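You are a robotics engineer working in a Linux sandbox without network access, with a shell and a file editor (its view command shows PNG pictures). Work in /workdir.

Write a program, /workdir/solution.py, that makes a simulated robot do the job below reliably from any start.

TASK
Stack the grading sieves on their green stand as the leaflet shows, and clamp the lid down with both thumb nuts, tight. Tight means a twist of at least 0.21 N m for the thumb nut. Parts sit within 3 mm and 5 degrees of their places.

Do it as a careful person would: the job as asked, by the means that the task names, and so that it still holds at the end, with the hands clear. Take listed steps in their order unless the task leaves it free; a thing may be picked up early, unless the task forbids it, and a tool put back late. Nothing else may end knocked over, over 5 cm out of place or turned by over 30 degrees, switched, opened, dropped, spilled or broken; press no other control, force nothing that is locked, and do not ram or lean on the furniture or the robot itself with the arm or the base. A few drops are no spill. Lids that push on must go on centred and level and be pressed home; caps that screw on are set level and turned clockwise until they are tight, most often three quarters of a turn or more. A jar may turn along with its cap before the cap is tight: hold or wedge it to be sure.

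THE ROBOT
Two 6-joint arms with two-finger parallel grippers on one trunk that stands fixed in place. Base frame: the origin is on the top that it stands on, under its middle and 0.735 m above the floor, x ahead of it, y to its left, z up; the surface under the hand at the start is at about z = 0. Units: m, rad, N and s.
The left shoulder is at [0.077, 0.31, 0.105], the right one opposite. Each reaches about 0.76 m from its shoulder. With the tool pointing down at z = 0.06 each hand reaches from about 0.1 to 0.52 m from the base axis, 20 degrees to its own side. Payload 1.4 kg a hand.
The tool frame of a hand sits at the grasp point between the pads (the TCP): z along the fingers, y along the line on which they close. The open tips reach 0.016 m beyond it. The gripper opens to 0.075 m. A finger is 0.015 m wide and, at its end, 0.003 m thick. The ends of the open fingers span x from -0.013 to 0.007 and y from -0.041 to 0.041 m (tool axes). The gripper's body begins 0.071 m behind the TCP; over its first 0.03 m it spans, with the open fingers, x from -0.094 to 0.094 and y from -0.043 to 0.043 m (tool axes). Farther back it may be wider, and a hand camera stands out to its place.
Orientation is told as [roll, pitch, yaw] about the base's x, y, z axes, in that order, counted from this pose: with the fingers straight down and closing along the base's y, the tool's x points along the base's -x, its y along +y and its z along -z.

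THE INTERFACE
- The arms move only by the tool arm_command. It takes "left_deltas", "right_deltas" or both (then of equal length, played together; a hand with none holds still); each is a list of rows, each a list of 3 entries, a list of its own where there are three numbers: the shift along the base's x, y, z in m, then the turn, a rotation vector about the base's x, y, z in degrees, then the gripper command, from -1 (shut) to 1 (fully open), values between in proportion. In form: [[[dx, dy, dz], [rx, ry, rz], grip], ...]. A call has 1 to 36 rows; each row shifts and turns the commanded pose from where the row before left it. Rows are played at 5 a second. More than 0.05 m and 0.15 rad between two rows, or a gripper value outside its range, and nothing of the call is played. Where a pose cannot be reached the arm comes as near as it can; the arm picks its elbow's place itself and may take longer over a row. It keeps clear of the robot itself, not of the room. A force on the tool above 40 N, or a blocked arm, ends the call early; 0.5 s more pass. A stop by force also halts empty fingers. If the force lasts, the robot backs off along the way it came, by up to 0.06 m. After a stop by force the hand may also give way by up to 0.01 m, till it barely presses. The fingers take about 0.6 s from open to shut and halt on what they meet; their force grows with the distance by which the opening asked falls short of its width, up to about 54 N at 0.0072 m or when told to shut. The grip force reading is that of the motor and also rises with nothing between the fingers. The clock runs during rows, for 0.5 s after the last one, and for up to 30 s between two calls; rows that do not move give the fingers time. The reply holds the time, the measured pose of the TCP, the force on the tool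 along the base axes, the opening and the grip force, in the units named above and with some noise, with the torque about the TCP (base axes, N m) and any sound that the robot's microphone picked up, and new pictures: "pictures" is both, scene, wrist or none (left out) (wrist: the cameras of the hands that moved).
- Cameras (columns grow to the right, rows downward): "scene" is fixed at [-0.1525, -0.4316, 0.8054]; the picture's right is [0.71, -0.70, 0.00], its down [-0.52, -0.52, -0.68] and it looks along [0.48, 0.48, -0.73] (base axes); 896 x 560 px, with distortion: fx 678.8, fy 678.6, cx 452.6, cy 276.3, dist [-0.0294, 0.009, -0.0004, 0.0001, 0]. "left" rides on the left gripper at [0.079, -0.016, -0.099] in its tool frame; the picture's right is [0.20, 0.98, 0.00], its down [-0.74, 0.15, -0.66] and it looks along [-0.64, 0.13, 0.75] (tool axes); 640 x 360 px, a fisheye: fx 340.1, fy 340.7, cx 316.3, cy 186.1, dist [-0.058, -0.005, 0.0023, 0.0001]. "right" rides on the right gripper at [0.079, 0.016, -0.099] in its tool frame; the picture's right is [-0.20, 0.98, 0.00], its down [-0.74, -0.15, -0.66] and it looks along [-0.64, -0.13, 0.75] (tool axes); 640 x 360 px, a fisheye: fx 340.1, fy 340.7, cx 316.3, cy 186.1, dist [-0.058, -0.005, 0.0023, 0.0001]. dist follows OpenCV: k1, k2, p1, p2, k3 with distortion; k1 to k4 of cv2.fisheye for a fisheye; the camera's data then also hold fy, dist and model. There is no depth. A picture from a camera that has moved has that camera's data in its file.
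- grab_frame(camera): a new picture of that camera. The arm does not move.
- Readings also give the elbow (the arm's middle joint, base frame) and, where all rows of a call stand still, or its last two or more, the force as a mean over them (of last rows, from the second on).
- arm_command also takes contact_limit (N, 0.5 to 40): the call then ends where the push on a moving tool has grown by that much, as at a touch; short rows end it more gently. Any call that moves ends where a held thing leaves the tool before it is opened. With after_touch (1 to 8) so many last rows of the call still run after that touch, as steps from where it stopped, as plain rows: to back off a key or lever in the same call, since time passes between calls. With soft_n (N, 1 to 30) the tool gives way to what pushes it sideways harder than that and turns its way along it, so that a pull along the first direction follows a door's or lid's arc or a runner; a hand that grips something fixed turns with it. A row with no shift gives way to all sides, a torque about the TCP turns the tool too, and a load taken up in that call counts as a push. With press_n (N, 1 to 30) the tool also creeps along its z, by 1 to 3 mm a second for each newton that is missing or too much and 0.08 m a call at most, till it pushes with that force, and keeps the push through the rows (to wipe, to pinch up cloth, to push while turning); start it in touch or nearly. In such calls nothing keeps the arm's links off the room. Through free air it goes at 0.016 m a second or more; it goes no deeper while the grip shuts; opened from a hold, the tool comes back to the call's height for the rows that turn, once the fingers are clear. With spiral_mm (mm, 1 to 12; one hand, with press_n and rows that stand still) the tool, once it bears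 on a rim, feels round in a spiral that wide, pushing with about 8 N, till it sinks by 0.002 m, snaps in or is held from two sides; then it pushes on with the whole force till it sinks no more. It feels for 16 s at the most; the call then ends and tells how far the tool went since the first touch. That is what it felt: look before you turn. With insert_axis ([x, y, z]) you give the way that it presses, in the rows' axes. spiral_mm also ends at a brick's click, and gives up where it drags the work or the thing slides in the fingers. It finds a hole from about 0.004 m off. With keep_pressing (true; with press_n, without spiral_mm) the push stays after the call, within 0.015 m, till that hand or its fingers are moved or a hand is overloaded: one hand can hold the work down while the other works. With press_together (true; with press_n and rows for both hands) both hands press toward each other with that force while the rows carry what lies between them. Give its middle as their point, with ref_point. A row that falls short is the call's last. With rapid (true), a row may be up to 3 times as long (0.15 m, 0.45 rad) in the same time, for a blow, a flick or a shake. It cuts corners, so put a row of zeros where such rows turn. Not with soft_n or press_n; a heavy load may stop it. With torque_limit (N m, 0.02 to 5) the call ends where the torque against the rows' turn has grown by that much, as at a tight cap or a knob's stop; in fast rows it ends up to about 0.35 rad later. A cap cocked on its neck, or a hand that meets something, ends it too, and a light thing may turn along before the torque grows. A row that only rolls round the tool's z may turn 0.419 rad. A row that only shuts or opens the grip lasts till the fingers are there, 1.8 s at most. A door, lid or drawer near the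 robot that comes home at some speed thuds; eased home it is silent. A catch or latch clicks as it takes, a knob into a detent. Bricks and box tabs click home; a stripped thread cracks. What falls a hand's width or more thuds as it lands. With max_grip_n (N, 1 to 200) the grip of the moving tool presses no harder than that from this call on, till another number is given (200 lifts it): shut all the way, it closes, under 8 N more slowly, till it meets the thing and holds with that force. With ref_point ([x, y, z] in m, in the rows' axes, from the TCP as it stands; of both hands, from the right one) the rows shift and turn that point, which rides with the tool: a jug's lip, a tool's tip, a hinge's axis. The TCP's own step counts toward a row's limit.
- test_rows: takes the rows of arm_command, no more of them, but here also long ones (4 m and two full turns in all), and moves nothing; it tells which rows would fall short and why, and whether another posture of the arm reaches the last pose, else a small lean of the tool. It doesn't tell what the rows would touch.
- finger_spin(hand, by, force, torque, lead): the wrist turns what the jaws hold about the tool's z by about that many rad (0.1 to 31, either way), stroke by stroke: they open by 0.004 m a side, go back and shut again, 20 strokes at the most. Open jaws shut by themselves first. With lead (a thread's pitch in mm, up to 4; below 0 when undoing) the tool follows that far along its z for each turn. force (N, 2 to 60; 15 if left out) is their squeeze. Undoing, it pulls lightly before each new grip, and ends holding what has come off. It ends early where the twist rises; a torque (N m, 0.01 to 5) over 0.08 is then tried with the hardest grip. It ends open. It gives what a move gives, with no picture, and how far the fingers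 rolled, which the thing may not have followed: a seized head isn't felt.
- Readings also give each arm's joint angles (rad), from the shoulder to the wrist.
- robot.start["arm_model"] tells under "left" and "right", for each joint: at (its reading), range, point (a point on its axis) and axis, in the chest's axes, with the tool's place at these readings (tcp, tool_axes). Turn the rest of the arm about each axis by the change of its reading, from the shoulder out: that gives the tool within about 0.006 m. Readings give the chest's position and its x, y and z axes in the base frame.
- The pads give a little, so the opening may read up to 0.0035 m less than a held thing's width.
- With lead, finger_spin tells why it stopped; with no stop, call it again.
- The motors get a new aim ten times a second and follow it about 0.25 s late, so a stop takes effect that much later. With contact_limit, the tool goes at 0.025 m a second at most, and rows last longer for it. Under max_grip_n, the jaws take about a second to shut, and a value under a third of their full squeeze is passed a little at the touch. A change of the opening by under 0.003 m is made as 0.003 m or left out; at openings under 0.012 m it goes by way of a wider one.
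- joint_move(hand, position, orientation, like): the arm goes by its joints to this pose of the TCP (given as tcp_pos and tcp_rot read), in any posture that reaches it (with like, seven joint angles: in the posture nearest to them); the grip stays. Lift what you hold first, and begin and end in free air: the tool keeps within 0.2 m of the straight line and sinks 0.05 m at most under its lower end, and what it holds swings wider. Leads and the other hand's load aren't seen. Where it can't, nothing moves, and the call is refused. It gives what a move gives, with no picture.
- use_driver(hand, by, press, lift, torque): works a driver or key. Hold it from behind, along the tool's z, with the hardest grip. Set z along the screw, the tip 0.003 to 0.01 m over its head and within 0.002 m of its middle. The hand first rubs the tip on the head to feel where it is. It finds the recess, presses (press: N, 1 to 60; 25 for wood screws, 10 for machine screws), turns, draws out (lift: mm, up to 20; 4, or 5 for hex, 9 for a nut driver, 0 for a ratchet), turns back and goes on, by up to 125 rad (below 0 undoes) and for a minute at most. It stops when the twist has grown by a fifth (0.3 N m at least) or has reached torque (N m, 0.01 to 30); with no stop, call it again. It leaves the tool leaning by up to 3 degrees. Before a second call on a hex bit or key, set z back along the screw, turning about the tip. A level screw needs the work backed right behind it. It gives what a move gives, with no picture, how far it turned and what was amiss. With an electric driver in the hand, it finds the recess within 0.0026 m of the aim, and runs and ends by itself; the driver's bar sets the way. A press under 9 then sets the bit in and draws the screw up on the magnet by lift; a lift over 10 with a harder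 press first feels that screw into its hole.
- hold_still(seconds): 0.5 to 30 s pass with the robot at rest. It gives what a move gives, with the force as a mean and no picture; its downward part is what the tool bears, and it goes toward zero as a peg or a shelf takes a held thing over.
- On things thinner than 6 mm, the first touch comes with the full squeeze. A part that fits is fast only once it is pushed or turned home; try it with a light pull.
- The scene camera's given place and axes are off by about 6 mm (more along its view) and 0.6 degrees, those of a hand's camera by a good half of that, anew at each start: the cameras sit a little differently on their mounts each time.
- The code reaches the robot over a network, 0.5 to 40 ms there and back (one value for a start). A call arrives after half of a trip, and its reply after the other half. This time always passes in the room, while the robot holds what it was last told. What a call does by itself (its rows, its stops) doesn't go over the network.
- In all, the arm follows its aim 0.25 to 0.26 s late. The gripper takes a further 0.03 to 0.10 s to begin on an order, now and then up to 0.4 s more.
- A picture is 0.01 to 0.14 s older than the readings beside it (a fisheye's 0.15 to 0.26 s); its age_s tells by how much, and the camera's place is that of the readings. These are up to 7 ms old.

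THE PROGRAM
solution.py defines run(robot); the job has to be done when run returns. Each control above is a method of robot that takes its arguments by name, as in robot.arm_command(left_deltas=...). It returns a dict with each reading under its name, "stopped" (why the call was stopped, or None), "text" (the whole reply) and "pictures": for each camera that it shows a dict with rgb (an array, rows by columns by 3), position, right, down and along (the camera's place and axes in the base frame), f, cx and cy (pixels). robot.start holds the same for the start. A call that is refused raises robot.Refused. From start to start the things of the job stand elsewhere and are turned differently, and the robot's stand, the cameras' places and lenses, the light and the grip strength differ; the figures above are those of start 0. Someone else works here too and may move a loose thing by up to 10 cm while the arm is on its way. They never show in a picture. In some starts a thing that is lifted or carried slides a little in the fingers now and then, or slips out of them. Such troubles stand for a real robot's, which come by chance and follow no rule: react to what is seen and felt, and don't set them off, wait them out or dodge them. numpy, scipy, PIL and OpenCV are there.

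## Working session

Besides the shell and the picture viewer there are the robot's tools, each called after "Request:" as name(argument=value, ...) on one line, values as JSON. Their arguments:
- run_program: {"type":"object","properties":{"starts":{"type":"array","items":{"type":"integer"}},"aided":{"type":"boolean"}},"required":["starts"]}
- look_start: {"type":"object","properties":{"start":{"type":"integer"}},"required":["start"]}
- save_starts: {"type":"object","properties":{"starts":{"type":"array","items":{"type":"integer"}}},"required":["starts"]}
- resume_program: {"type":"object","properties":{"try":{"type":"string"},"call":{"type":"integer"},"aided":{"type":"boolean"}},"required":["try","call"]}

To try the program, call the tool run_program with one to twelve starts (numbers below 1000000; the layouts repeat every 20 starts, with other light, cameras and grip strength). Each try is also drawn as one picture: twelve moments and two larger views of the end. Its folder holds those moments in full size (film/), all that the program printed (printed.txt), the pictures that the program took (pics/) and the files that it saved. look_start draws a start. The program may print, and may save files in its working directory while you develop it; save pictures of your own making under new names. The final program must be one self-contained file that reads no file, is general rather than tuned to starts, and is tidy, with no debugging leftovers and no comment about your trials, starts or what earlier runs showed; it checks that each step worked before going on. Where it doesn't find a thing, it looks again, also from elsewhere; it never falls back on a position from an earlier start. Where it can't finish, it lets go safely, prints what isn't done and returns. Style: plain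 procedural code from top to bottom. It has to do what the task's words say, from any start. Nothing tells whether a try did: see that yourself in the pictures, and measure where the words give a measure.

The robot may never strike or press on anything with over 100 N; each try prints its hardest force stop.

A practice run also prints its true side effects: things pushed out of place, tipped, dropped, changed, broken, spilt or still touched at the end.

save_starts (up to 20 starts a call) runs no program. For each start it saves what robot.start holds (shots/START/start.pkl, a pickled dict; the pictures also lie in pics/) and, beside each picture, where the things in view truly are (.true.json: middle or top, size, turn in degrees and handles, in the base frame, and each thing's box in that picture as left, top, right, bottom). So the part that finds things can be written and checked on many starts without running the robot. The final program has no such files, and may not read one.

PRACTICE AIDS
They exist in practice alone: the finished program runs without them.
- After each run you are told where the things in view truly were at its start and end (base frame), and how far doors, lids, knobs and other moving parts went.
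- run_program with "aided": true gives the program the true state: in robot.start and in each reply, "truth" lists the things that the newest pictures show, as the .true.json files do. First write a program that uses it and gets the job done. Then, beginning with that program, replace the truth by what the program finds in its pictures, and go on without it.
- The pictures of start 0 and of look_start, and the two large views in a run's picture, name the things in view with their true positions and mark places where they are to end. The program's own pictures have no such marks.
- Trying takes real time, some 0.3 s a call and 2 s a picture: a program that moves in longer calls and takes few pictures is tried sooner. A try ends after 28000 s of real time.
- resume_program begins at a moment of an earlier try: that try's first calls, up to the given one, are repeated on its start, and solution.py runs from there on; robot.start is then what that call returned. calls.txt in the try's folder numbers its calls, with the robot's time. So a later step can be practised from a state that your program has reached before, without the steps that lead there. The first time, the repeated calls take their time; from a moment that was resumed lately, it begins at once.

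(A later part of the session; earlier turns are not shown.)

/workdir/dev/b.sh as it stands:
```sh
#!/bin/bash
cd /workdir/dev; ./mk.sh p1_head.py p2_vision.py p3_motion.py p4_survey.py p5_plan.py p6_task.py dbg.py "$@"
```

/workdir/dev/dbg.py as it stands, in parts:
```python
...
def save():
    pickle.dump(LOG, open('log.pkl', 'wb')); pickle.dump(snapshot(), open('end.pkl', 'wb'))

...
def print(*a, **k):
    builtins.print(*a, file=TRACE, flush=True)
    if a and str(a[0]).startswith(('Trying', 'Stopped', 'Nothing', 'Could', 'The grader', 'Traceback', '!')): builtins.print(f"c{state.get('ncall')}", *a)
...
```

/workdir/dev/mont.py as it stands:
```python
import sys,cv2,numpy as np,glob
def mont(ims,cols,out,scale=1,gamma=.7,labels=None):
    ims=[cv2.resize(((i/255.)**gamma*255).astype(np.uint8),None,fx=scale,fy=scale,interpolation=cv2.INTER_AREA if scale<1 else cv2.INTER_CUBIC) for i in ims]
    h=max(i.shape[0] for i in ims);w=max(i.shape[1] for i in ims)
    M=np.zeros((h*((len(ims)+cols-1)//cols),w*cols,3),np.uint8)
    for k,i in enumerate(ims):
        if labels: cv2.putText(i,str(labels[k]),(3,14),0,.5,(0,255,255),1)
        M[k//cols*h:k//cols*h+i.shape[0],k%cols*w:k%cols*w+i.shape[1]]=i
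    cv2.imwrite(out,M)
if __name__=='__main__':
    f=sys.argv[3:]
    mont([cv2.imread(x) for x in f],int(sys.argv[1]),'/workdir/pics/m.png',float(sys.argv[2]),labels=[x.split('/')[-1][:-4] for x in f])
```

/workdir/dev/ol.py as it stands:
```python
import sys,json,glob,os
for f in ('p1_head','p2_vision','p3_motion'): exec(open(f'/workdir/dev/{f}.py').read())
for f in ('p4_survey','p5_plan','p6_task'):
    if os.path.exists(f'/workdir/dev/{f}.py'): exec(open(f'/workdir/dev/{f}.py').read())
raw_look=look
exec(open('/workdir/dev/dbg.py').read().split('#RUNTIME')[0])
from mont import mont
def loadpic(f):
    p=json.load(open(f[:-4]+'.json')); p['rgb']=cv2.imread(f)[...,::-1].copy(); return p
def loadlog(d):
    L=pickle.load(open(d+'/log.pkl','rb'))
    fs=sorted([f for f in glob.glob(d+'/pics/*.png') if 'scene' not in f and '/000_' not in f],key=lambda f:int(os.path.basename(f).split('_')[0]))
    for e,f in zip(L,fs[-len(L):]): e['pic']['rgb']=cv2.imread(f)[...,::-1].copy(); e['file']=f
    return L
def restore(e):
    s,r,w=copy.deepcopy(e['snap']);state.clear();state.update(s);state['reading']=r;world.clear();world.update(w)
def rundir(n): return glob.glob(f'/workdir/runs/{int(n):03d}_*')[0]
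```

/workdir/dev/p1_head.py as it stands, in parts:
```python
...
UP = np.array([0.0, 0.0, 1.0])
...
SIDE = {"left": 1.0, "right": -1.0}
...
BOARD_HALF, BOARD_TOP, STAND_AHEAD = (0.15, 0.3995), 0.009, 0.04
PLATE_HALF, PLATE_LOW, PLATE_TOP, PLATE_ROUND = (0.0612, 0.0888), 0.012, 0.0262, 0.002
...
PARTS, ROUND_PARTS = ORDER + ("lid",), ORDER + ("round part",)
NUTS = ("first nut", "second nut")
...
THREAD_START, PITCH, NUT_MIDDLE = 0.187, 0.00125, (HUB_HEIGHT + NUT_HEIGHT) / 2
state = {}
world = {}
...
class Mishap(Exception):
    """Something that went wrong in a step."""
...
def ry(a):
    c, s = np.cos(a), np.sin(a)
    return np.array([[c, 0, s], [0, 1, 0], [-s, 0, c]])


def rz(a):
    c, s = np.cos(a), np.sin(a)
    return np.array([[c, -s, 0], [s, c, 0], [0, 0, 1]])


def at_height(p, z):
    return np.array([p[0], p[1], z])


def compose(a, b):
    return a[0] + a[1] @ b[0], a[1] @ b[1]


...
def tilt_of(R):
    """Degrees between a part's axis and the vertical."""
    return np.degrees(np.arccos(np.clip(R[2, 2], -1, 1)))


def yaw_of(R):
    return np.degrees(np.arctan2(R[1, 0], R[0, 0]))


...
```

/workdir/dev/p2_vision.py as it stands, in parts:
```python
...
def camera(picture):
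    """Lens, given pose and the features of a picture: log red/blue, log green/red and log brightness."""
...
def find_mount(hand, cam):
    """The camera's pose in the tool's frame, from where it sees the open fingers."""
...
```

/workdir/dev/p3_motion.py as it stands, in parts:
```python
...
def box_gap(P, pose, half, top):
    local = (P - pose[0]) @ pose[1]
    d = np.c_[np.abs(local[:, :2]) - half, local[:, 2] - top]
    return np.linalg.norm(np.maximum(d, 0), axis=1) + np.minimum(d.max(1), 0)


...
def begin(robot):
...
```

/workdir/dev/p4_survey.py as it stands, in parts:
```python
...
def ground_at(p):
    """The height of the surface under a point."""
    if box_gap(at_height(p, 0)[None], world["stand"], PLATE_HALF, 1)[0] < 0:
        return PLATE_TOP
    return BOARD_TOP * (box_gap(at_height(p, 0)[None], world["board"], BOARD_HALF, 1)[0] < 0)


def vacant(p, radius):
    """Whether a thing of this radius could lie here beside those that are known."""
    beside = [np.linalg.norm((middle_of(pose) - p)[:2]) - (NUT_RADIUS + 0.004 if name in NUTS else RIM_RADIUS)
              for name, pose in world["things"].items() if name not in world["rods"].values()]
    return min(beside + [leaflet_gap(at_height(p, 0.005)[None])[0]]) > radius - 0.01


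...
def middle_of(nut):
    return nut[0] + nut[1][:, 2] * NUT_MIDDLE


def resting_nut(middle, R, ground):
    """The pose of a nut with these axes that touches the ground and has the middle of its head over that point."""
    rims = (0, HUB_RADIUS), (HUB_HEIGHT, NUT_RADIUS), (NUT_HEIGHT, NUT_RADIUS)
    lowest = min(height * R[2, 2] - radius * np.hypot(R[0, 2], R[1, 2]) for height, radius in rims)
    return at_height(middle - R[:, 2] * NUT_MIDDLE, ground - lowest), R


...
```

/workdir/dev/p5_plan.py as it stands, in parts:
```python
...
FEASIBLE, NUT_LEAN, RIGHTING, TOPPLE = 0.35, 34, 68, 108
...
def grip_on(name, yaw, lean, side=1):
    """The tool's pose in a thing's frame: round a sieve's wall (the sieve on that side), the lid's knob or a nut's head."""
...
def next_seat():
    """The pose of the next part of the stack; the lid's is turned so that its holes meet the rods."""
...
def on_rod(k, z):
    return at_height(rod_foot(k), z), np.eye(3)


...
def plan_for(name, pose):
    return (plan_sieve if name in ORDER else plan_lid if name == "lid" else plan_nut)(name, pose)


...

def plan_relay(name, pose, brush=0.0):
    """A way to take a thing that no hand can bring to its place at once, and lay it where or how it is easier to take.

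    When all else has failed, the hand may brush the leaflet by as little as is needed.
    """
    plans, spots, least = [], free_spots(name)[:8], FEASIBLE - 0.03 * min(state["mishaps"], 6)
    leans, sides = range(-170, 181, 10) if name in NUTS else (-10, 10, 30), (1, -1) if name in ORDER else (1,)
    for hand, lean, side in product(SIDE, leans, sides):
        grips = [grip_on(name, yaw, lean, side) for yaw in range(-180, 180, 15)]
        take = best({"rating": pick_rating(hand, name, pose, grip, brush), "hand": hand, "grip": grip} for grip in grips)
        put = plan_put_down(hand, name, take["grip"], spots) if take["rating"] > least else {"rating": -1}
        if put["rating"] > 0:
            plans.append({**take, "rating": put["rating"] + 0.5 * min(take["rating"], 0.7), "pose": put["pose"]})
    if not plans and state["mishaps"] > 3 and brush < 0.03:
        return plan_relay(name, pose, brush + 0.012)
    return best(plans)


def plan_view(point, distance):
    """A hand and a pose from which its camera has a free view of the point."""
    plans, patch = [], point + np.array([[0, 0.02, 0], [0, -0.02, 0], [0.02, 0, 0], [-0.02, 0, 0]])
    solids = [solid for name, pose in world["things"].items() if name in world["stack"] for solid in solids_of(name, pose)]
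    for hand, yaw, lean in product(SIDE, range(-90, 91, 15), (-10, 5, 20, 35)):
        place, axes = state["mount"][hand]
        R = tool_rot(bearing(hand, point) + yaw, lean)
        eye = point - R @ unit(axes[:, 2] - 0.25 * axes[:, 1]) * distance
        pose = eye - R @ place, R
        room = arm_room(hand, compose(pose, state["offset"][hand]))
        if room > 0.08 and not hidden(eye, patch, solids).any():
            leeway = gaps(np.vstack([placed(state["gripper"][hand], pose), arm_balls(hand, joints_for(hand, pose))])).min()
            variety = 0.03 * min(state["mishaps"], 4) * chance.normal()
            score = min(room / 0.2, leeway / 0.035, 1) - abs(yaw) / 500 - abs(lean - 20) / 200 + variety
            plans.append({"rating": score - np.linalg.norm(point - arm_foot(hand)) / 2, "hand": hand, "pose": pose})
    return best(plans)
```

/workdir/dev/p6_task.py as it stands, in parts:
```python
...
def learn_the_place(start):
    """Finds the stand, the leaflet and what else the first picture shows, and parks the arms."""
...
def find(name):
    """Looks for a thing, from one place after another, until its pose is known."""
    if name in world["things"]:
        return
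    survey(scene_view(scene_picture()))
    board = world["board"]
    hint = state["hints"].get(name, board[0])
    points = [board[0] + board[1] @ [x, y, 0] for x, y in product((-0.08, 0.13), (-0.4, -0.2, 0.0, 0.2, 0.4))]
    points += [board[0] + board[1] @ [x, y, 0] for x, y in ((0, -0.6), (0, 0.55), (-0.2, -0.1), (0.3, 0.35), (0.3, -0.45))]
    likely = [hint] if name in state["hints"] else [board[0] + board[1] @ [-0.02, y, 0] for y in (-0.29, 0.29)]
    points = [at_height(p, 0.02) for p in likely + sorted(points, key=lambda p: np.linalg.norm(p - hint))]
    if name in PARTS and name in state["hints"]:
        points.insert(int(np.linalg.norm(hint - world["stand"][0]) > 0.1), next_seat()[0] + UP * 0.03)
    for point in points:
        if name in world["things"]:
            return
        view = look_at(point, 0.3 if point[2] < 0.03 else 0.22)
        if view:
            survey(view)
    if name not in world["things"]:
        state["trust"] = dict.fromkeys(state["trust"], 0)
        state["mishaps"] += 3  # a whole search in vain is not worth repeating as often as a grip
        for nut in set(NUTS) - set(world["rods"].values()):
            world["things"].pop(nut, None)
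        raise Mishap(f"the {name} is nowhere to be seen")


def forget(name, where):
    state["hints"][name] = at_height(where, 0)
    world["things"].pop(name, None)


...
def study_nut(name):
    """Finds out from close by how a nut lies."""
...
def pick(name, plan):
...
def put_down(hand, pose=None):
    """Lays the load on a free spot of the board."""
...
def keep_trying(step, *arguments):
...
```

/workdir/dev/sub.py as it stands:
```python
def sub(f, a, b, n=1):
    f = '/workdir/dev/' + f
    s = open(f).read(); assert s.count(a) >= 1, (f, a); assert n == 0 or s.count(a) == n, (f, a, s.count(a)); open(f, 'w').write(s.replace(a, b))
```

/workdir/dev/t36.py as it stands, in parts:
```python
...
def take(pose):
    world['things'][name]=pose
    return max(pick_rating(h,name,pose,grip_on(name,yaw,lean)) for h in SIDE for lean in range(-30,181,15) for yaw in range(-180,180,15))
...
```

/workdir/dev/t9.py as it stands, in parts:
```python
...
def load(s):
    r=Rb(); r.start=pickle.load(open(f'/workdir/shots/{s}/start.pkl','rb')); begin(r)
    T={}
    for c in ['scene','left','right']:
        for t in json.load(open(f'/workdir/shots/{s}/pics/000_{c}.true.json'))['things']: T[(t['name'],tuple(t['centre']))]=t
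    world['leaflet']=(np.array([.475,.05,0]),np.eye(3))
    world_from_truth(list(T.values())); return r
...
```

```bash
cd /workdir/dev; ls -t *.py | tr '\n' ' '; echo; grep -l "plan_for\|plan_sieve" *.py | tr '\n' ' '; ls ../shots | head -50 | tr '\n' ' '
```

```text
t_slips.py t_panq.py xfind.py t_plate3.py p4_survey.py t_plate2.py xdropn.py t_plate.py p3_motion.py xdrop.py p6_task.py t_band2.py p5_plan.py t_band.py t_fall.py p1_head.py t_slide.py t_lid.py t60.py t59.py xres3.py t58.py t57.py t56.py sum.py xres2.py p2_vision.py t55.py t54.py t53.py t52.py t51.py t50.py t44.py e3.py t43.py xchk.py e2.py xtw.py t42.py xres.py t41.py e1.py t40.py t37.py t36.py t35.py t34.py t33.py t32.py x409.py x332.py t31.py t30.py t17.py tidy1.py final.py stats.py dbg.py t15.py t21.py t23.py t22.py t20.py sub.py t19.py e11.py ol.py t18.py p5_old.py t16.py e10.py t14.py t13.py t12.py bundle.py p2_old.py e9.py e8.py e7.py e6.py t11.py e5.py replay.py t10.py e4.py crop.py t9.py t8.py t7.py fit0.py t6.py t5.py t4.py t3.py t2.py t1.py off.py cam.py mont.py devlib.py base.py kin0.py 
e4.py p5_old.py p5_plan.py p6_task.py t17.py 0 1 10 11 12 13 14 15 16 17 18 19 2 3 4 5 6 7 8 9 
```

```bash
cd /workdir/dev; cat t17.py; cat > t_lay.py <<'E'
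exec(open('ol.py').read())
for s in range(20):
    f=sorted(glob.glob(f'/workdir/shots/{s}/pics/*scene.true.json'))[0]
    t=json.load(open(f)); t=t if isinstance(t,list) else t.get('things',t)
    b=[x for x in t if 'board' in x['name']][0]['centre']
    print(s,b[:2],' '.join(f"{x['name'].split()[-1 if 'lid' in x['name'] or 'leaf' in x['name'] or 'pan' in x['name'] or 'nut' in x['name'] else 0]}({(x['centre'][0]-b[0])*1e3:.0f},{(x['centre'][1]-b[1])*1e3:.0f}"+(f",y{x['yaw']:.0f}" if 'lid' in x['name'] else f",t{x['tilt']}" if 'nut' in x['name'] else '')+")" for x in t if 'board' not in x['name'] and 'stand' not in x['name']))
E
python3 t_lay.py
```

```text
exec(open('/workdir/dev/t9.py').read().split("def wall_grip")[0])
def setup(s):
    r=load(s); state['mount']={h:find_mount(h,camera(r.start['pictures'][h])) for h in SIDE}
    for i in (0,1):
        if f'nut{i}' in world['things']: world['things'][NUTS[i]]=world['things'].pop(f'nut{i}')
    if abs(world['leaflet'][0][1]-.05)<1e-9: world['leaflet']=(world['board'][0]+[.175,-.08,0],np.eye(3))
if __name__=='__main__':
  for s in map(int,sys.argv[1:]):
    setup(s); out=f'{s:2d}'; t=time.time()
    for name in ORDER+('lid',):
        if name in world['things']:
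            p=plan_for(name,world['things'][name]); out+=f" {name[:3]} {p.get('hand','-')[0]}{p['rating']:.2f}"
        world['things'][name]=next_seat(); world['stack'].append(name)
    for name in NUTS:
        if name in world['things']:
            p=plan_for(name,world['things'][name]); out+=f" nut {p.get('hand','-')[0]}{p['rating']:.2f}"
            v=plan_view(world['things'][name][0]+.012*UP,.19); out+=f" view {v['rating']:.2f}"
    print(out,[(h[0],k,int(np.subtract(*stroke_range(h,k)[:2])),int(np.subtract(*stroke_range(h,k)[:0:-1]))) for h in SIDE for k in (1,-1)],'%.1fs'%(time.time()-t))
0 [0.351, 0.096] pan(-70,-170) fine(-48,330) medium(-14,-382) coarse(-70,170) lid(90,-205,y-78) nut(137,290,t0) nut(38,152,t0) leaflet(275,-67)
1 [0.301, 0.146] pan(-70,-170) fine(-50,329) medium(-82,-364) coarse(-70,170) lid(90,-205,y-78) nut(-65,24,t0) nut(158,163,t52) leaflet(270,-131)
2 [0.301, 0.046] pan(-70,-170) fine(47,330) medium(-61,-309) coarse(-70,170) lid(90,-205,y-78) nut(-71,86,t0) nut(190,186,t0) leaflet(270,-153)
3 [0.301, 0.196] pan(-70,-170) fine(80,326) medium(-60,-301) coarse(-70,170) lid(59,-254,y89) nut(-62,289,t0) nut(124,169,t0)
4 [0.301, 0.196] pan(-70,-170) fine(23,367) medium(-44,-399) coarse(-70,170) lid(90,-205,y-78) nut(138,290,t0) nut(83,128,t0) leaflet(269,-148)
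5 [0.301, 0.146] pan(-70,-170) fine(86,317) medium(-91,-354) coarse(-70,170) lid(90,-205,y-78) nut(41,201,t0) nut(134,52,t0) leaflet(273,-116)
6 [0.351, 0.096] pan(-64,-188) fine(-10,324) medium(-64,-357) coarse(-27,157) lid(90,-205,y-78) nut(102,277,t0) nut(205,170,t0) leaflet(274,-128)
7 [0.351, 0.096] pan(-46,-179) fine(31,336) medium(-89,-349) coarse(-34,196) lid(90,-205,y-78) nut(-57,25,t0) nut(158,143,t52) leaflet(270,-104)
8 [0.301, 0.146] pan(-65,-203) fine(37,367) medium(-3,-399) coarse(-70,170) lid(90,-205,y-78) nut(128,229,t0) nut(194,145,t0) leaflet(268,-100)
9 [0.301, 0.046] pan(-56,-183) fine(-45,364) medium(-32,-375) coarse(-27,162) lid(90,-205,y-78) nut(111,251,t0) nut(158,185,t50) leaflet(265,-120)
10 [0.351, 0.096] pan(-70,-170) fine(62,319) medium(-65,-299) coarse(-70,170) lid(90,-205,y-78) nut(54,212,t0) nut(59,121,t0) leaflet(266,-136)
11 [0.301, 0.146] pan(-57,-173) fine(142,227) medium(-38,-369) coarse(-70,170) lid(90,-205,y-78) nut(12,160,t0) nut(85,134,t0) leaflet(272,-102)
12 [0.301, 0.196] pan(-70,-170) fine(103,323) medium(-32,-398) coarse(-72,270) lid(90,-205,y-78) nut(57,198,t0) nut(160,159,t9) leaflet(272,-121)
13 [0.351, 0.196] pan(-70,-170) fine(59,309) medium(-62,-366) coarse(-4,158) lid(90,-205,y-78) nut(-57,-72,t0) nut(167,163,t90) leaflet(269,-198)
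14 [0.351, 0.096] pan(-70,-170) fine(15,340) medium(-85,-342) coarse(-70,170) lid(90,-205,y-78) nut(15,237,t0) nut(146,170,t0) leaflet(265,-120)
15 [0.301, 0.146] pan(-70,-170) fine(95,356) medium(-65,-346) coarse(-68,186) lid(90,-205,y-78) nut(-54,292,t0) nut(75,155,t0) leaflet(273,-125)
16 [0.351, 0.146] pan(-70,-170) fine(73,326) medium(-5,-310) coarse(-70,170) lid(90,-205,y-78) nut(-59,325,t0) nut(219,168,t0) leaflet(273,-120)
17 [0.301, 0.046] pan(-70,-170) fine(57,348) medium(-5,-310) coarse(-37,181) lid(90,-205,y-78) nut(160,199,t10) nut(140,106,t0) leaflet(271,-130)
18 [0.301, 0.046] pan(-70,-170) fine(-45,358) medium(-82,-315) coarse(-70,170) lid(90,-205,y-78) nut(105,332,t0) nut(160,172,t9) leaflet(265,-120)
19 [0.351, 0.096] pan(-70,-170) fine(-56,326) medium(-79,-348) coarse(-25,191) lid(90,-205,y-78) nut(125,284,t0) nut(107,142,t0) leaflet(272,-111)
```

```bash
cd /workdir/dev; cat > t_mc.py <<'E'
exec(open('ol.py').read())
import time
note=lambda *a:None
rng=np.random.default_rng(int(sys.argv[1]))
Ls=[]
for s in range(20):
    t=json.load(open(sorted(glob.glob(f'/workdir/shots/{s}/pics/*scene.true.json'))[0])); t=t if isinstance(t,list) else t.get('things',t); Ls.append(t)
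start=pickle.load(open('/workdir/shots/0/start.pkl','rb'))
class R: pass
R.start=start
def rel(t,key):
    b=np.array([x for x in t if 'board' in x['name']][0]['centre']); return [(np.array(x['centre'])-b,x) for x in t if key in x['name']]
mounts={h:find_mount(h,camera(start['pictures'][h])) for h in SIDE}
for it in range(int(sys.argv[2])):
    begin(R); state['mount']=mounts
    t=Ls[rng.integers(20)]; b=at_height([x for x in t if 'board' in x['name']][0]['centre'],0)
    if rng.random()<.3: b=np.array([rng.choice([.301,.351]),rng.choice([.046,.096,.146,.196]),0])
    world['board']=b,np.eye(3); world['stand']=b+[.04,0,0],np.eye(3)
    world['leaflet']=b+[.27-.0965,rng.uniform(-.16,-.065),0],np.eye(3)
    def put(name,key,idx=0):
        for _ in range(100):
            r=rel(Ls[rng.integers(20)],key); d,x=r[min(idx,len(r)-1)]
            p=at_height(b+d,0)+np.r_[rng.normal(size=2)*.015,0]
            if rng.random()<.15: a=rng.uniform(0,6.28); p=p+rng.uniform(.03,.1)*np.array([np.cos(a),np.sin(a),0])
            rad=.02 if name in NUTS else .055
            if not vacant(p,rad+.012) or box_gap(p[None],world['stand'],PLATE_HALF,1)[0]<rad: continue
            if name not in NUTS and box_gap(p[None],world['board'],BOARD_HALF,1)[0]>0: continue
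            if name in NUTS:
                tilt=rng.choice([0,0,0,0,.88,np.pi/2]) if idx else 0
                world['things'][name]=resting_nut(p,rz(rng.uniform(0,6.28))@ry(tilt),ground_at(p))
            else: world['things'][name]=at_height(p,BOARD_TOP),rz(np.radians(x['yaw']+90) if rng.random()<.7 else rng.uniform(0,3.14))
            return
    for n,k in (('pan','pan'),('fine','fine'),('medium','medium'),('coarse','coarse'),('lid','lid')): put(n,k)
    put(NUTS[0],'nut',0); put(NUTS[1],'nut',1)
    out=[]
    for name in PARTS+NUTS:
        pose=world['things'][name]; state['mishaps']=0
        p=plan_for(name,pose); res=None
        if p['rating']<=FEASIBLE:
            for m in (0,3,6,6,6):
                state['mishaps']=m
                p=plan_for(name,pose)
                if p['rating']>FEASIBLE: res=f'direct@{m}'; break
                p=plan_relay(name,pose)
                if p['rating']>0: res=f'relay@{m}'; break
            else: res='FAIL'
            out.append(f"{name} {res} rel {np.round((pose[0]-b)[:2]*1e3)} tilt {tilt_of(pose[1]):.0f} yaw {yaw_of(pose[1]):.0f}")
        if name in PARTS: world['things'][name]=next_seat(); world['stack'].append(name)
        else:
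            k=next(k for k in (-1,1) if k not in world['rods']); world['rods'][k]=name; world['things'][name]=on_rod(k,THREAD_START)
    print(it,b[:2],round(world['leaflet'][0][1]-b[1],3),out,flush=True)
E
(timeout 550 python3 t_mc.py 1 100 > mc1.txt 2>&1 &) ; timeout 550 python3 t_mc.py 2 100 > mc2.txt 2>&1; sleep 5; cat mc1.txt mc2.txt | wc -l; grep -h "FAIL\|@6\|Error" mc1.txt mc2.txt | cut -c1-220; cat mc1.txt mc2.txt | grep -o "[a-z]* [a-z]*@[0-9]" | sort | uniq -c
```

```text
14
KeyError: 'reading'
KeyError: 'reading'
```

```bash
cd /workdir/dev; sed -i 's/^mounts=/begin(R); mounts=/' t_mc.py; (timeout 550 python3 t_mc.py 1 100 > mc1.txt 2>&1 &) ; timeout 550 python3 t_mc.py 2 100 > mc2.txt 2>&1; sleep 15; cat mc1.txt mc2.txt | wc -l; grep -h "FAIL\|@6\|Error" mc1.txt mc2.txt | cut -c1-220; cat mc1.txt mc2.txt | grep -o "[a-z]* [a-z]*@[0-9]" | sort | uniq -c
```

```text
192
0 [0.301 0.046] -0.146 ['second nut FAIL rel [132.  57.] tilt 90 yaw 22']
2 [0.351 0.096] -0.12 ['second nut FAIL rel [147. 150.] tilt 90 yaw -75']
12 [0.301 0.146] -0.131 ['second nut relay@6 rel [178. 151.] tilt 50 yaw 126']
17 [0.301 0.046] -0.084 ['first nut FAIL rel [154. 166.] tilt 0 yaw -101']
38 [0.351 0.046] -0.1 ['second nut FAIL rel [151. 199.] tilt 0 yaw 139']
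46 [0.351 0.146] -0.144 ['second nut FAIL rel [153. 154.] tilt 0 yaw 177']
48 [0.301 0.146] -0.089 ['first nut relay@0 rel [-42.  42.] tilt 0 yaw 40', 'second nut FAIL rel [156. 159.] tilt 90 yaw 49']
51 [0.301 0.046] -0.152 ['second nut direct@6 rel [106.  99.] tilt 50 yaw 47']
75 [0.351 0.146] -0.077 ['second nut FAIL rel [169. 188.] tilt 90 yaw 131']
76 [0.301 0.146] -0.076 ['second nut relay@6 rel [197. 158.] tilt 50 yaw 24']
88 [0.301 0.046] -0.072 ['second nut FAIL rel [ 42. 116.] tilt 50 yaw 9']
3 [0.301 0.146] -0.108 ['second nut FAIL rel [153. 131.] tilt 50 yaw 55']
4 [0.301 0.196] -0.106 ['second nut FAIL rel [154.  79.] tilt 90 yaw 169']
9 [0.301 0.146] -0.073 ['second nut FAIL rel [155. 188.] tilt 0 yaw -95']
10 [0.351 0.096] -0.095 ['second nut FAIL rel [122.  64.] tilt 90 yaw -91']
19 [0.301 0.196] -0.117 ['second nut FAIL rel [151. 119.] tilt 0 yaw -99']
29 [0.301 0.046] -0.091 ['second nut FAIL rel [151. 176.] tilt 90 yaw -46']
30 [0.351 0.196] -0.07 ['second nut FAIL rel [155.  42.] tilt 90 yaw 110']
37 [0.351 0.096] -0.098 ['second nut FAIL rel [152. 162.] tilt 0 yaw 55']
39 [0.351 0.046] -0.142 ['first nut relay@0 rel [-49.  14.] tilt 0 yaw -65', 'second nut FAIL rel [228. 203.] tilt 90 yaw -112']
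40 [0.301 0.146] -0.08 ['second nut FAIL rel [118.  87.] tilt 90 yaw 20']
46 [0.301 0.146] -0.066 ['second nut FAIL rel [154. 175.] tilt 0 yaw 161']
55 [0.301 0.146] -0.096 ['second nut FAIL rel [164. 178.] tilt 90 yaw -47']
56 [0.301 0.146] -0.075 ['second nut FAIL rel [101. 109.] tilt 90 yaw 166']
64 [0.301 0.146] -0.078 ['second nut FAIL rel [165. 198.] tilt 90 yaw 134']
67 [0.351 0.046] -0.15 ['second nut FAIL rel [154. 142.] tilt 0 yaw 109']
72 [0.301 0.046] -0.08 ['second nut relay@6 rel [ 51. 109.] tilt 0 yaw -109']
84 [0.301 0.196] -0.148 ['first nut FAIL rel [151. 181.] tilt 0 yaw 39']
KeyError: 'lid'
      6 lid relay@0
      1 nut direct@6
     53 nut relay@0
      2 nut relay@3
      3 nut relay@6
```

```bash
cd /workdir/dev; cat > t_mc2.py <<'E'
exec(open('ol.py').read())
import time
note=lambda *a:None
rng=np.random.default_rng(int(sys.argv[1]))
start=pickle.load(open('/workdir/shots/0/start.pkl','rb'))
class R: pass
R.start=start
begin(R); mounts={h:find_mount(h,camera(start['pictures'][h])) for h in SIDE}
BOARDS=[(.351,.096)]*6+[(.301,.146)]*5+[(.301,.046)]*4+[(.301,.196)]*3+[(.351,.196),(.351,.146),(.351,.046)]
def setup(b,ly,stacked=True):
    begin(R); state['mount']=mounts
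    world['board']=b,np.eye(3); world['stand']=b+[.04,0,0],np.eye(3)
    world['leaflet']=b+[.27-.0965,ly,0],np.eye(3)
    for name in PARTS if stacked else (): world['things'][name]=next_seat(); world['stack'].append(name)
def attempt(name,pose):
    for m in (0,6,6):
        state['mishaps']=m
        if plan_for(name,pose)['rating']>FEASIBLE: return f'direct@{m}'
        if plan_relay(name,pose)['rating']>0: return f'relay@{m}'
    return 'FAIL'
if __name__=='__main__':
  mode=sys.argv[3]; t0=time.time()
  for it in range(int(sys.argv[2])):
    if time.time()-t0>500: break
    b=np.r_[BOARDS[rng.integers(len(BOARDS))],0]; ly=rng.normal(-.122,.022); setup(b,ly)
    while True:
        if mode=='up':
            p=b+[rng.uniform(-.09,.23),rng.uniform(-.08,.33),0]; R_=np.eye(3)
            if .146<(p-b)[0]<.159: continue
        else:
            tilt=rng.choice([.88,np.pi/2]); R_=rz(rng.normal()*.5)@ry(tilt)
            p=b+[rng.uniform(.158,.166) if tilt<1 else rng.uniform(.167,.185),rng.uniform(.06,.26),0]
        if vacant(p,.03) and box_gap(p[None],world['stand'],PLATE_HALF,1)[0]>.02: break
    name=NUTS[0]; pose=world['things'][name]=resting_nut(p,R_,ground_at(p))
    res=attempt(name,pose); extra=''
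    if res=='FAIL':
        setup(b,ly,False); world['things'][name]=pose; state['mishaps']=6
        extra='early %.2f'%plan_relay(name,pose)['rating']
    print(it,b[:2],round(ly,3),res,'rel',np.round((p-b)[:2]*1e3),'tilt %.0f yaw %.0f'%(tilt_of(R_),yaw_of(R_)),extra,flush=True)
E
(timeout 570 python3 t_mc2.py 1 400 up > mc1.txt 2>&1 &) ; timeout 570 python3 t_mc2.py 2 150 edge > mc2.txt 2>&1; sleep 5; for f in mc1.txt mc2.txt; do echo $f; grep -o "[a-z]*@[0-9]\|FAIL" $f | sort | uniq -c; grep -h "FAIL\|Error" $f | cut -c1-220; done
```

```text
mc1.txt
      5 FAIL
    380 direct@0
     11 relay@0
      4 relay@6
19 [0.351 0.096] -0.124 FAIL rel [121.  21.] tilt 0 yaw 0 early 1.54
61 [0.351 0.096] -0.111 FAIL rel [132. -13.] tilt 0 yaw 0 early 1.48
81 [0.351 0.096] -0.121 FAIL rel [126.   4.] tilt 0 yaw 0 early 1.54
132 [0.351 0.096] -0.115 FAIL rel [131.  10.] tilt 0 yaw 0 early 1.51
336 [0.301 0.046] -0.077 FAIL rel [125.   6.] tilt 0 yaw 0 early 1.57
mc2.txt
     58 FAIL
     77 relay@0
     15 relay@6
0 [0.301 0.196] -0.134 FAIL rel [159. 180.] tilt 50 yaw -12 early -1.00
4 [0.301 0.146] -0.144 FAIL rel [171. 237.] tilt 90 yaw -43 early -1.00
8 [0.351 0.096] -0.163 FAIL rel [164. 151.] tilt 50 yaw 32 early -1.00
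10 [0.351 0.096] -0.128 FAIL rel [167. 227.] tilt 90 yaw -52 early -1.00
11 [0.301 0.046] -0.145 FAIL rel [163. 161.] tilt 50 yaw -70 early -1.00
19 [0.301 0.196] -0.105 FAIL rel [161. 149.] tilt 50 yaw -21 early -1.00
21 [0.301 0.196] -0.152 FAIL rel [158. 237.] tilt 50 yaw 42 early -1.00
22 [0.301 0.046] -0.107 FAIL rel [167. 241.] tilt 90 yaw 59 early -1.00
24 [0.301 0.046] -0.107 FAIL rel [160. 188.] tilt 50 yaw -26 early -1.00
31 [0.351 0.096] -0.12 FAIL rel [183. 114.] tilt 90 yaw 44 early 0.77
32 [0.301 0.196] -0.109 FAIL rel [160. 157.] tilt 50 yaw -20 early -1.00
33 [0.351 0.096] -0.147 FAIL rel [173.  98.] tilt 90 yaw 41 early 0.78
34 [0.351 0.096] -0.102 FAIL rel [163. 207.] tilt 50 yaw -57 early -1.00
36 [0.301 0.196] -0.151 FAIL rel [171. 180.] tilt 90 yaw 66 early -1.00
37 [0.301 0.046] -0.108 FAIL rel [159. 132.] tilt 50 yaw 16 early -1.00
39 [0.351 0.096] -0.109 FAIL rel [163. 247.] tilt 50 yaw 27 early -1.00
45 [0.301 0.046] -0.112 FAIL rel [158. 124.] tilt 50 yaw -37 early -1.00
46 [0.351 0.096] -0.151 FAIL rel [162. 104.] tilt 50 yaw 2 early -1.00
47 [0.301 0.146] -0.128 FAIL rel [159. 146.] tilt 50 yaw -20 early -1.00
52 [0.351 0.096] -0.088 FAIL rel [162. 186.] tilt 50 yaw 38 early -1.00
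53 [0.301 0.046] -0.09 FAIL rel [159. 223.] tilt 50 yaw 12 early -1.00
55 [0.301 0.196] -0.073 FAIL rel [164. 192.] tilt 50 yaw -49 early -1.00
59 [0.351 0.096] -0.094 FAIL rel [164. 184.] tilt 50 yaw 42 early -1.00
61 [0.351 0.146] -0.133 FAIL rel [160. 104.] tilt 50 yaw 8 early -1.00
62 [0.351 0.096] -0.166 FAIL rel [176. 135.] tilt 90 yaw -62 early -1.00
63 [0.351 0.096] -0.158 FAIL rel [167.  99.] tilt 90 yaw -2 early -1.00
64 [0.351 0.096] -0.11 FAIL rel [159. 177.] tilt 50 yaw -28 early -1.00
70 [0.301 0.146] -0.14 FAIL rel [161. 112.] tilt 50 yaw 39 early -1.00
73 [0.351 0.096] -0.145 FAIL rel [164. 206.] tilt 50 yaw -27 early -1.00
74 [0.351 0.096] -0.144 FAIL rel [160. 164.] tilt 50 yaw -35 early -1.00
78 [0.351 0.146] -0.089 FAIL rel [165. 184.] tilt 50 yaw 87 early -1.00
80 [0.301 0.196] -0.104 FAIL rel [160. 198.] tilt 50 yaw -15 early -1.00
82 [0.351 0.096] -0.112 FAIL rel [163. 146.] tilt 50 yaw 20 early -1.00
84 [0.351 0.096] -0.131 FAIL rel [165. 198.] tilt 50 yaw -32 early -1.00
86 [0.351 0.096] -0.153 FAIL rel [160. 220.] tilt 50 yaw 22 early -1.00
91 [0.351 0.096] -0.13 FAIL rel [160. 246.] tilt 50 yaw -25 early -1.00
94 [0.301 0.146] -0.156 FAIL rel [178.  82.] tilt 90 yaw -8 early 1.07
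96 [0.301 0.046] -0.127 FAIL rel [168. 217.] tilt 90 yaw 75 early -1.00
97 [0.301 0.196] -0.127 FAIL rel [162. 217.] tilt 50 yaw -38 early -1.00
100 [0.301 0.146] -0.081 FAIL rel [173. 163.] tilt 90 yaw 52 early -1.00
101 [0.301 0.046] -0.149 FAIL rel [161.  98.] tilt 50 yaw -5 early -1.00
104 [0.351 0.196] -0.136 FAIL rel [170. 174.] tilt 90 yaw 36 early -1.00
106 [0.301 0.146] -0.115 FAIL rel [159. 186.] tilt 50 yaw -20 early -1.00
107 [0.351 0.096] -0.137 FAIL rel [178. 103.] tilt 90 yaw 15 early 0.74
108 [0.301 0.146] -0.139 FAIL rel [160. 201.] tilt 50 yaw 25 early -1.00
110 [0.351 0.146] -0.105 FAIL rel [162. 167.] tilt 50 yaw 32 early -1.00
119 [0.301 0.146] -0.096 FAIL rel [159. 197.] tilt 50 yaw -60 early -1.00
122 [0.351 0.196] -0.17 FAIL rel [160. 187.] tilt 50 yaw 25 early -1.00
123 [0.351 0.096] -0.092 FAIL rel [166. 170.] tilt 50 yaw 31 early -1.00
128 [0.351 0.096] -0.112 FAIL rel [164. 259.] tilt 50 yaw -27 early -1.00
129 [0.301 0.046] -0.102 FAIL rel [166. 191.] tilt 50 yaw -61 early -1.00
130 [0.301 0.196] -0.147 FAIL rel [159. 152.] tilt 50 yaw -20 early -1.00
137 [0.351 0.096] -0.094 FAIL rel [161. 185.] tilt 50 yaw 40 early -1.00
139 [0.301 0.146] -0.161 FAIL rel [163. 142.] tilt 50 yaw 41 early -1.00
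142 [0.301 0.146] -0.162 FAIL rel [163. 104.] tilt 50 yaw 27 early -1.00
144 [0.301 0.146] -0.066 FAIL rel [172. 173.] tilt 90 yaw -45 early -1.00
145 [0.351 0.146] -0.109 FAIL rel [165. 220.] tilt 50 yaw -32 early -1.00
147 [0.351 0.046] -0.097 FAIL rel [162. 154.] tilt 50 yaw 18 early -1.00
```

```bash
cd /workdir/dev; cat > t_tilt.py <<'E'
exec(open('ol.py').read())
for d in sorted(glob.glob('/workdir/runs/0[45]*_start*')):
    s=int(d.split('start')[1])
    if s%20 not in (1,7,9,13) or not os.path.exists(d+'/log.pkl'): continue
    L=pickle.load(open(d+'/log.pkl','rb'))
    for e in L:
        w=e['snap'][2]
        n=[k for k in (e['free'] or {}) if k in NUTS and k in w['things'] and tilt_of(e['poses'][k][1])>30 and e['poses'][k][0][2]<.04]
        if n:
            p,R=e['poses'][n[0]]; m=middle_of((p,R)); rel=(m-w['board'][0])@w['board'][1]
            a=R[:,2]; print(d[14:],s%20,'mid',np.round(rel*1e3),'tilt %.0f dir %.0f'%(tilt_of(R),np.degrees(np.arctan2(a[1],a[0]))),'mishaps',e['snap'][0]['mishaps'],e['hand']); break
E
python3 t_tilt.py; grep -h "relay" ../runs/051_start56[79]/trace.txt ../runs/051_start573/trace.txt ../runs/053_start581/trace.txt | cut -c1-200
```

```text
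044_start521 1 mid [161. 163.  13.] tilt 57 dir 0 mishaps 0 left
044_start527 7 mid [159. 140.  17.] tilt 47 dir 2 mishaps 0 left
044_start529 9 mid [161. 183.  15.] tilt 49 dir -0 mishaps 0 left
045_start533 13 mid [172. 162.  13.] tilt 89 dir -2 mishaps 0 left
045_start541 1 mid [161. 163.  14.] tilt 52 dir -0 mishaps 0 left
049_start547 7 mid [160. 139.  15.] tilt 48 dir 2 mishaps 1 left
049_start549 9 mid [162. 185.  14.] tilt 49 dir -1 mishaps 0 left
049_start553 13 mid [172. 161.  13.] tilt 91 dir -1 mishaps 0 left
051_start567 7 mid [160. 143.  16.] tilt 46 dir 1 mishaps 0 left
051_start569 9 mid [162. 184.  14.] tilt 49 dir -0 mishaps 0 left
051_start573 13 mid [172. 164.  14.] tilt 91 dir -1 mishaps 0 left
052_start581 1 mid [160. 163.  14.] tilt 58 dir 1 mishaps 8 left
053_start581 1 mid [159. 162.  18.] tilt 52 dir -0 mishaps 1 left
   relay second nut {rating: 0.89, hand: left, grip: [-4.6  0.  13.2]<yaw -0 tilt 100>, pose: [301.9 253.5  27.5]<yaw -133 tilt 105>}
   relay second nut {rating: 1.10, hand: left, grip: [-5.1 -0.  14. ]<yaw -180 tilt 130>, pose: [263.2 210.2  12.4]<yaw -85 tilt 25>}
   relay second nut {rating: 0.94, hand: left, grip: [-3.3  0.  15.9]<yaw -0 tilt 120>, pose: [284.1 232.6  22.8]<yaw -139 tilt 85>}
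   relay second nut {rating: 1.11, hand: left, grip: [-5.1 -0.  14. ]<yaw -180 tilt 130>, pose: [301.5 260.8  12.4]<yaw 52 tilt 25>}
   relay second nut {rating: 0.85, hand: left, grip: [-5.1  0.   5.2]<yaw 0 tilt 50>, pose: [321.3 336.1  24.9]<yaw -54 tilt 95>}
   relay second nut {rating: 1.05, hand: left, grip: [-4.  -0.   4.6]<yaw -180 tilt 70>, pose: [257.1 161.1  21.2]<yaw 27 tilt 75>}
   relay second nut {rating: 1.05, hand: left, grip: [-4.  -0.   4.6]<yaw -180 tilt 70>, pose: [257.1 161.1  21.2]<yaw 27 tilt 75>}
   relay second nut {rating: 1.06, hand: left, grip: [-4.  -0.   4.6]<yaw -180 tilt 70>, pose: [257.1 161.1  21.2]<yaw 27 tilt 75>}
   relay second nut {rating: 1.06, hand: left, grip: [-4.  -0.   4.6]<yaw -180 tilt 70>, pose: [257.1 161.1  21.2]<yaw 27 tilt 75>}
   relay second nut {rating: 1.06, hand: left, grip: [-4.  -0.   4.6]<yaw -180 tilt 70>, pose: [257.1 161.1  21.2]<yaw 27 tilt 75>}
   relay second nut {rating: 1.05, hand: left, grip: [-4.  -0.   4.6]<yaw -180 tilt 70>, pose: [257.1 161.1  21.2]<yaw 27 tilt 75>}
   relay second nut {rating: 1.06, hand: left, grip: [-4.  -0.   4.6]<yaw -180 tilt 70>, pose: [257.1 161.1  21.2]<yaw 27 tilt 75>}
   relay second nut {rating: 1.06, hand: left, grip: [-4.  -0.   4.6]<yaw -180 tilt 70>, pose: [257.1 161.1  21.2]<yaw 27 tilt 75>}
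   relay second nut {rating: 1.06, hand: left, grip: [-4.  -0.   4.6]<yaw -180 tilt 70>, pose: [257.1 161.1  21.2]<yaw 27 tilt 75>}
   relay second nut {rating: 1.05, hand: left, grip: [-4.  -0.   4.6]<yaw -180 tilt 70>, pose: [257.1 161.1  21.2]<yaw 27 tilt 75>}
   relay second nut {rating: 1.04, hand: left, grip: [-3.3 -0.   3.3]<yaw -180 tilt 60>, pose: [256.8 160.9  22.8]<yaw 27 tilt 85>}
   relay second nut {rating: 1.06, hand: left, grip: [-4.  -0.   4.6]<yaw -180 tilt 70>, pose: [257.1 161.1  21.2]<yaw 27 tilt 75>}
   relay second nut {rating: 1.05, hand: left, grip: [-4.6 -0.   6. ]<yaw -180 tilt 80>, pose: [257.8 161.4  19.2]<yaw 27 tilt 65>}
   relay first nut {rating: 1.43, hand: left, grip: [ 3.   3.  16.6]<yaw 45 tilt 150>, pose: [301.2 283.2   9.7]<yaw 71 tilt 5>}
   relay second nut {rating: 1.28, hand: left, grip: [-2.5  0.  17. ]<yaw -0 tilt 130>, pose: [299.2 320.4  11.1]<yaw 35 tilt 15>}
   relay second nut {rating: -1}
   relay second nut {rating: -1}
   relay second nut {rating: 0.77, hand: left, grip: [-4.1 -2.4  3.8]<yaw 30 tilt 40>, pose: [260.7 277.2  26. ]<yaw 100 tilt 99>}
   relay second nut {rating: 1.33, hand: left, grip: [-4.   0.  14.6]<yaw -0 tilt 110>, pose: [238.2 277.6  12.9]<yaw 54 tilt 29>}
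```

```bash
cd /workdir/dev; python3 - <<'E'
from sub import sub
sub('p5_plan.py', '''    for hand, lean, side in product(SIDE, leans, sides):
        grips = [grip_on(name, yaw, lean, side) for yaw in range(-180, 180, 15)]
''', '''    for hand, lean, side, back in product(SIDE, leans, sides, (0, 0.003, 0.006) if name in NUTS else (0,)):
        grips = [compose(grip_on(name, yaw, lean, side), (-UP * back, np.eye(3))) for yaw in range(-180, 180, 15)]
''')
sub('p5_plan.py', '''"rating": put["rating"] + 0.5 * min(take["rating"], 0.7), "pose"''', '''"rating": put["rating"] + 0.5 * min(take["rating"], 0.7) - 50 * back, "pose"''')
E
sed -i 's/R_=rz(rng.normal()\*.5)@ry(tilt)/R_=rz(rng.normal()*float(sys.argv[4]))@ry(tilt)/' t_mc2.py
(timeout 570 python3 t_mc2.py 1 400 edge 0.04 > mc1.txt 2>&1 &) ; timeout 570 python3 t_mc2.py 2 150 edge 0.5 > mc2.txt 2>&1; sleep 25; for f in mc1.txt mc2.txt; do echo $f; grep -o "[a-z]*@[0-9]\|FAIL" $f | sort | uniq -c; grep -h "FAIL\|Error" $f | cut -c1-220; done
```

```text
mc1.txt
    131 relay@0
      2 relay@6
mc2.txt
      1 FAIL
    137 relay@0
     12 relay@6
107 [0.351 0.096] -0.137 FAIL rel [178. 103.] tilt 90 yaw 15 early 1.03
```

```bash
cd /workdir/dev; python3 - <<'E'
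from sub import sub
sub('p6_task.py', '''        state["trust"] = dict.fromkeys(state["trust"], 0)
''', '''        forget(name, hint)
        state["trust"] = dict.fromkeys(state["trust"], 0)
''')
src=open('p5_plan.py').read()
f=src[src.index('def plan_relay'):src.index('def plan_view')].replace('(0, 0.003, 0.006)','(0.006,)')
open('xshallow.py','w').write(f+'''
def turn_up(name):
    for i in range(4):
        find(name); study_nut(name)
        pose = world['things'][name]
        print('!', name, np.round(pose[0] * 1e3), round(tilt_of(pose[1])))
        if tilt_of(pose[1]) < 15 and i: return
        plan = plan_relay(name, pose); note('relay', name, plan)
        if plan['rating'] < 0: raise Mishap('no plan')
        pick(name, plan); put_down(plan['hand'], plan['pose'])
def run(robot):
    begin(robot); learn_the_place(robot.start)
    for name in PARTS: keep_trying(find, name)
    for name in NUTS: keep_trying(turn_up, name)
    save()
''')
E
./b.sh xshallow.py; (timeout 400 python3 t_mc2.py 1 400 up > mc1.txt 2>&1 &)
```

```text
(no output)
```

Request:
run_program(starts=[601,607,609,573], aided=true)

```text
start 601: the program ran to its end; ended at 250 s after 140 calls; force stops 0; side effects: none; picture: runs/057_start601/film.png
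truly, at the start (base frame, m): catch pan middle [0.231, -0.024, 0.03], turned -90.0 degrees; fine sieve middle [0.251, 0.475, 0.03], turned 134.0 degrees; medium sieve middle [0.219, -0.218, 0.03], turned 130.0 degrees; coarse sieve middle [0.231, 0.316, 0.03], turned -90.0 degrees; clamp lid middle [0.391, -0.059, 0.03], turned -78.0 degrees; thumb nut middle [0.236, 0.17, 0.018], turned -46.0 degrees; thumb nut middle [0.459, 0.309, 0.014], turned 84.0 degrees; sieve stand middle [0.341, 0.146, 0.101], turned -90.0 degrees; sieve work board middle [0.301, 0.146, 0.005], turned -90.0 degrees; sieve leaflet middle [0.571, 0.015, 0.133], turned -90.0 degrees
truly, at the end (base frame, m): catch pan middle [0.231, -0.024, 0.03], turned -90.0 degrees; fine sieve middle [0.251, 0.475, 0.03], turned 134.0 degrees; medium sieve middle [0.219, -0.218, 0.03], turned 130.0 degrees; coarse sieve middle [0.231, 0.316, 0.03], turned -90.0 degrees; clamp lid middle [0.391, -0.059, 0.03], turned -78.0 degrees; thumb nut middle [0.362, 0.284, 0.018], turned 179.0 degrees; thumb nut middle [0.206, 0.201, 0.018], turned 111.0 degrees; sieve work board middle [0.301, 0.146, 0.005], turned -90.0 degrees; sieve stand middle [0.341, 0.146, 0.101], turned -90.0 degrees; sieve leaflet middle [0.571, 0.015, 0.133], turned -90.0 degrees
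c46 ! first nut [233. 187.   8.] 1
c75 ! first nut [359. 300.   9.] 1
c78 ! second nut [451. 324.   7.] 51
c110 ! second nut [203. 218.   9.] 3

start 607: the program ran to its end; ended at 135 s after 82 calls; force stops 0; side effects: none; picture: runs/057_start607/film.png
truly, at the start (base frame, m): catch pan middle [0.305, -0.083, 0.03], turned 88.0 degrees; fine sieve middle [0.382, 0.432, 0.03], turned 178.0 degrees; medium sieve middle [0.262, -0.253, 0.03], turned 156.0 degrees; coarse sieve middle [0.317, 0.292, 0.03], turned -65.0 degrees; clamp lid middle [0.441, -0.109, 0.03], turned -78.0 degrees; thumb nut middle [0.294, 0.121, 0.018], turned -29.0 degrees; thumb nut middle [0.509, 0.239, 0.013], turned 118.0 degrees; sieve stand middle [0.391, 0.096, 0.101], turned -90.0 degrees; sieve work board middle [0.351, 0.096, 0.005], turned -90.0 degrees; sieve leaflet middle [0.621, -0.008, 0.133], turned -89.0 degrees
truly, at the end (base frame, m): catch pan middle [0.305, -0.083, 0.03], turned 88.0 degrees; fine sieve middle [0.382, 0.432, 0.03], turned 178.0 degrees; medium sieve middle [0.262, -0.253, 0.03], turned 155.0 degrees; coarse sieve middle [0.317, 0.292, 0.03], turned -65.0 degrees; clamp lid middle [0.441, -0.109, 0.03], turned -78.0 degrees; thumb nut middle [0.295, 0.198, 0.018], turned -24.0 degrees; thumb nut middle [0.262, 0.117, 0.018], turned 88.0 degrees; sieve work board middle [0.351, 0.096, 0.005], turned -90.0 degrees; sieve stand middle [0.391, 0.096, 0.101], turned -90.0 degrees; sieve leaflet middle [0.621, -0.008, 0.133], turned -89.0 degrees
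c9 ! first nut [285. 117.   9.] 1
c34 ! first nut [286. 193.   9.] 3
c37 ! second nut [487. 233.  14.] 46
c67 ! second nut [253. 113.   9.] 1

start 609: the program ran to its end; ended at 133 s after 91 calls; force stops 0; side effects: none; picture: runs/057_start609/film.png
truly, at the start (base frame, m): catch pan middle [0.245, -0.137, 0.03], turned 170.0 degrees; fine sieve middle [0.256, 0.41, 0.03], turned -31.0 degrees; medium sieve middle [0.269, -0.329, 0.03], turned 86.0 degrees; coarse sieve middle [0.274, 0.208, 0.03], turned 2.0 degrees; clamp lid middle [0.391, -0.159, 0.03], turned -78.0 degrees; thumb nut middle [0.412, 0.297, 0.018], turned 96.0 degrees; thumb nut middle [0.459, 0.231, 0.013], turned -23.0 degrees; sieve stand middle [0.341, 0.046, 0.101], turned -90.0 degrees; sieve leaflet middle [0.566, -0.074, 0.133], turned -90.0 degrees; sieve work board middle [0.301, 0.046, 0.005], turned -90.0 degrees
truly, at the end (base frame, m): catch pan middle [0.245, -0.137, 0.03], turned 169.0 degrees; fine sieve middle [0.256, 0.41, 0.03], turned -31.0 degrees; medium sieve middle [0.269, -0.329, 0.03], turned 86.0 degrees; coarse sieve middle [0.274, 0.208, 0.03], turned 2.0 degrees; clamp lid middle [0.391, -0.159, 0.03], turned -78.0 degrees; thumb nut middle [0.36, 0.261, 0.018], turned 74.0 degrees; thumb nut middle [0.302, 0.305, 0.018], turned -45.0 degrees; sieve stand middle [0.341, 0.046, 0.101], turned -90.0 degrees; sieve work board middle [0.301, 0.046, 0.005], turned -90.0 degrees
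c10 ! first nut [418. 287.  10.] 2
c43 ! first nut [367. 252.   9.] 2
c45 ! second nut [452. 219.  14.] 47
c77 ! second nut [308. 302.   9.] 1

start 573: the program ran to its end; ended at 153 s after 98 calls; force stops 0; side effects: none; picture: runs/057_start573/film.png
truly, at the start (base frame, m): catch pan middle [0.281, 0.026, 0.03], turned -90.0 degrees; fine sieve middle [0.41, 0.505, 0.03], turned 101.0 degrees; medium sieve middle [0.289, -0.17, 0.03], turned -122.0 degrees; coarse sieve middle [0.347, 0.354, 0.03], turned -88.0 degrees; clamp lid middle [0.441, -0.009, 0.03], turned -78.0 degrees; thumb nut middle [0.294, 0.124, 0.018], turned -121.0 degrees; thumb nut middle [0.518, 0.359, 0.015], turned -91.0 degrees; sieve work board middle [0.351, 0.196, 0.005], turned -90.0 degrees; sieve stand middle [0.391, 0.196, 0.101], turned -90.0 degrees; sieve leaflet middle [0.62, -0.002, 0.133], turned -89.0 degrees
truly, at the end (base frame, m): catch pan middle [0.281, 0.026, 0.03], turned -90.0 degrees; fine sieve middle [0.41, 0.505, 0.03], turned 101.0 degrees; medium sieve middle [0.289, -0.17, 0.03], turned -122.0 degrees; coarse sieve middle [0.347, 0.354, 0.03], turned -88.0 degrees; clamp lid middle [0.441, -0.009, 0.03], turned -78.0 degrees; thumb nut middle [0.263, 0.261, 0.018], turned -101.0 degrees; thumb nut middle [0.263, 0.197, 0.018], turned 110.0 degrees; sieve work board middle [0.351, 0.196, 0.005], turned -90.0 degrees; sieve stand middle [0.391, 0.196, 0.101], turned -90.0 degrees; sieve leaflet middle [0.62, -0.002, 0.133], turned -89.0 degrees
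c14 Trying again: the first nut is not where it was.
c16 ! first nut [281. 182.   9.] 2
c49 ! first nut [269. 251.   9.] 2
c51 ! second nut [518. 347.  14.] 90
c80 ! second nut [268. 188.   9.] 3
```

```bash
cd /workdir/dev; sleep 150; for f in mc1.txt; do grep -o "[a-z]*@[0-9]\|FAIL" $f | sort | uniq -c; grep -h "FAIL\|Error\|@6" $f | cut -c1-220; done
```

```text
      4 FAIL
    380 direct@0
     14 relay@0
      2 relay@6
19 [0.351 0.096] -0.124 FAIL rel [121.  21.] tilt 0 yaw 0 early 1.54
20 [0.301 0.046] -0.158 relay@6 rel [131.  -7.] tilt 0 yaw 0 
61 [0.351 0.096] -0.111 relay@6 rel [132. -13.] tilt 0 yaw 0 
81 [0.351 0.096] -0.121 FAIL rel [126.   4.] tilt 0 yaw 0 early 1.55
132 [0.351 0.096] -0.115 FAIL rel [131.  10.] tilt 0 yaw 0 early 1.54
336 [0.301 0.046] -0.077 FAIL rel [125.   6.] tilt 0 yaw 0 early 1.56
```

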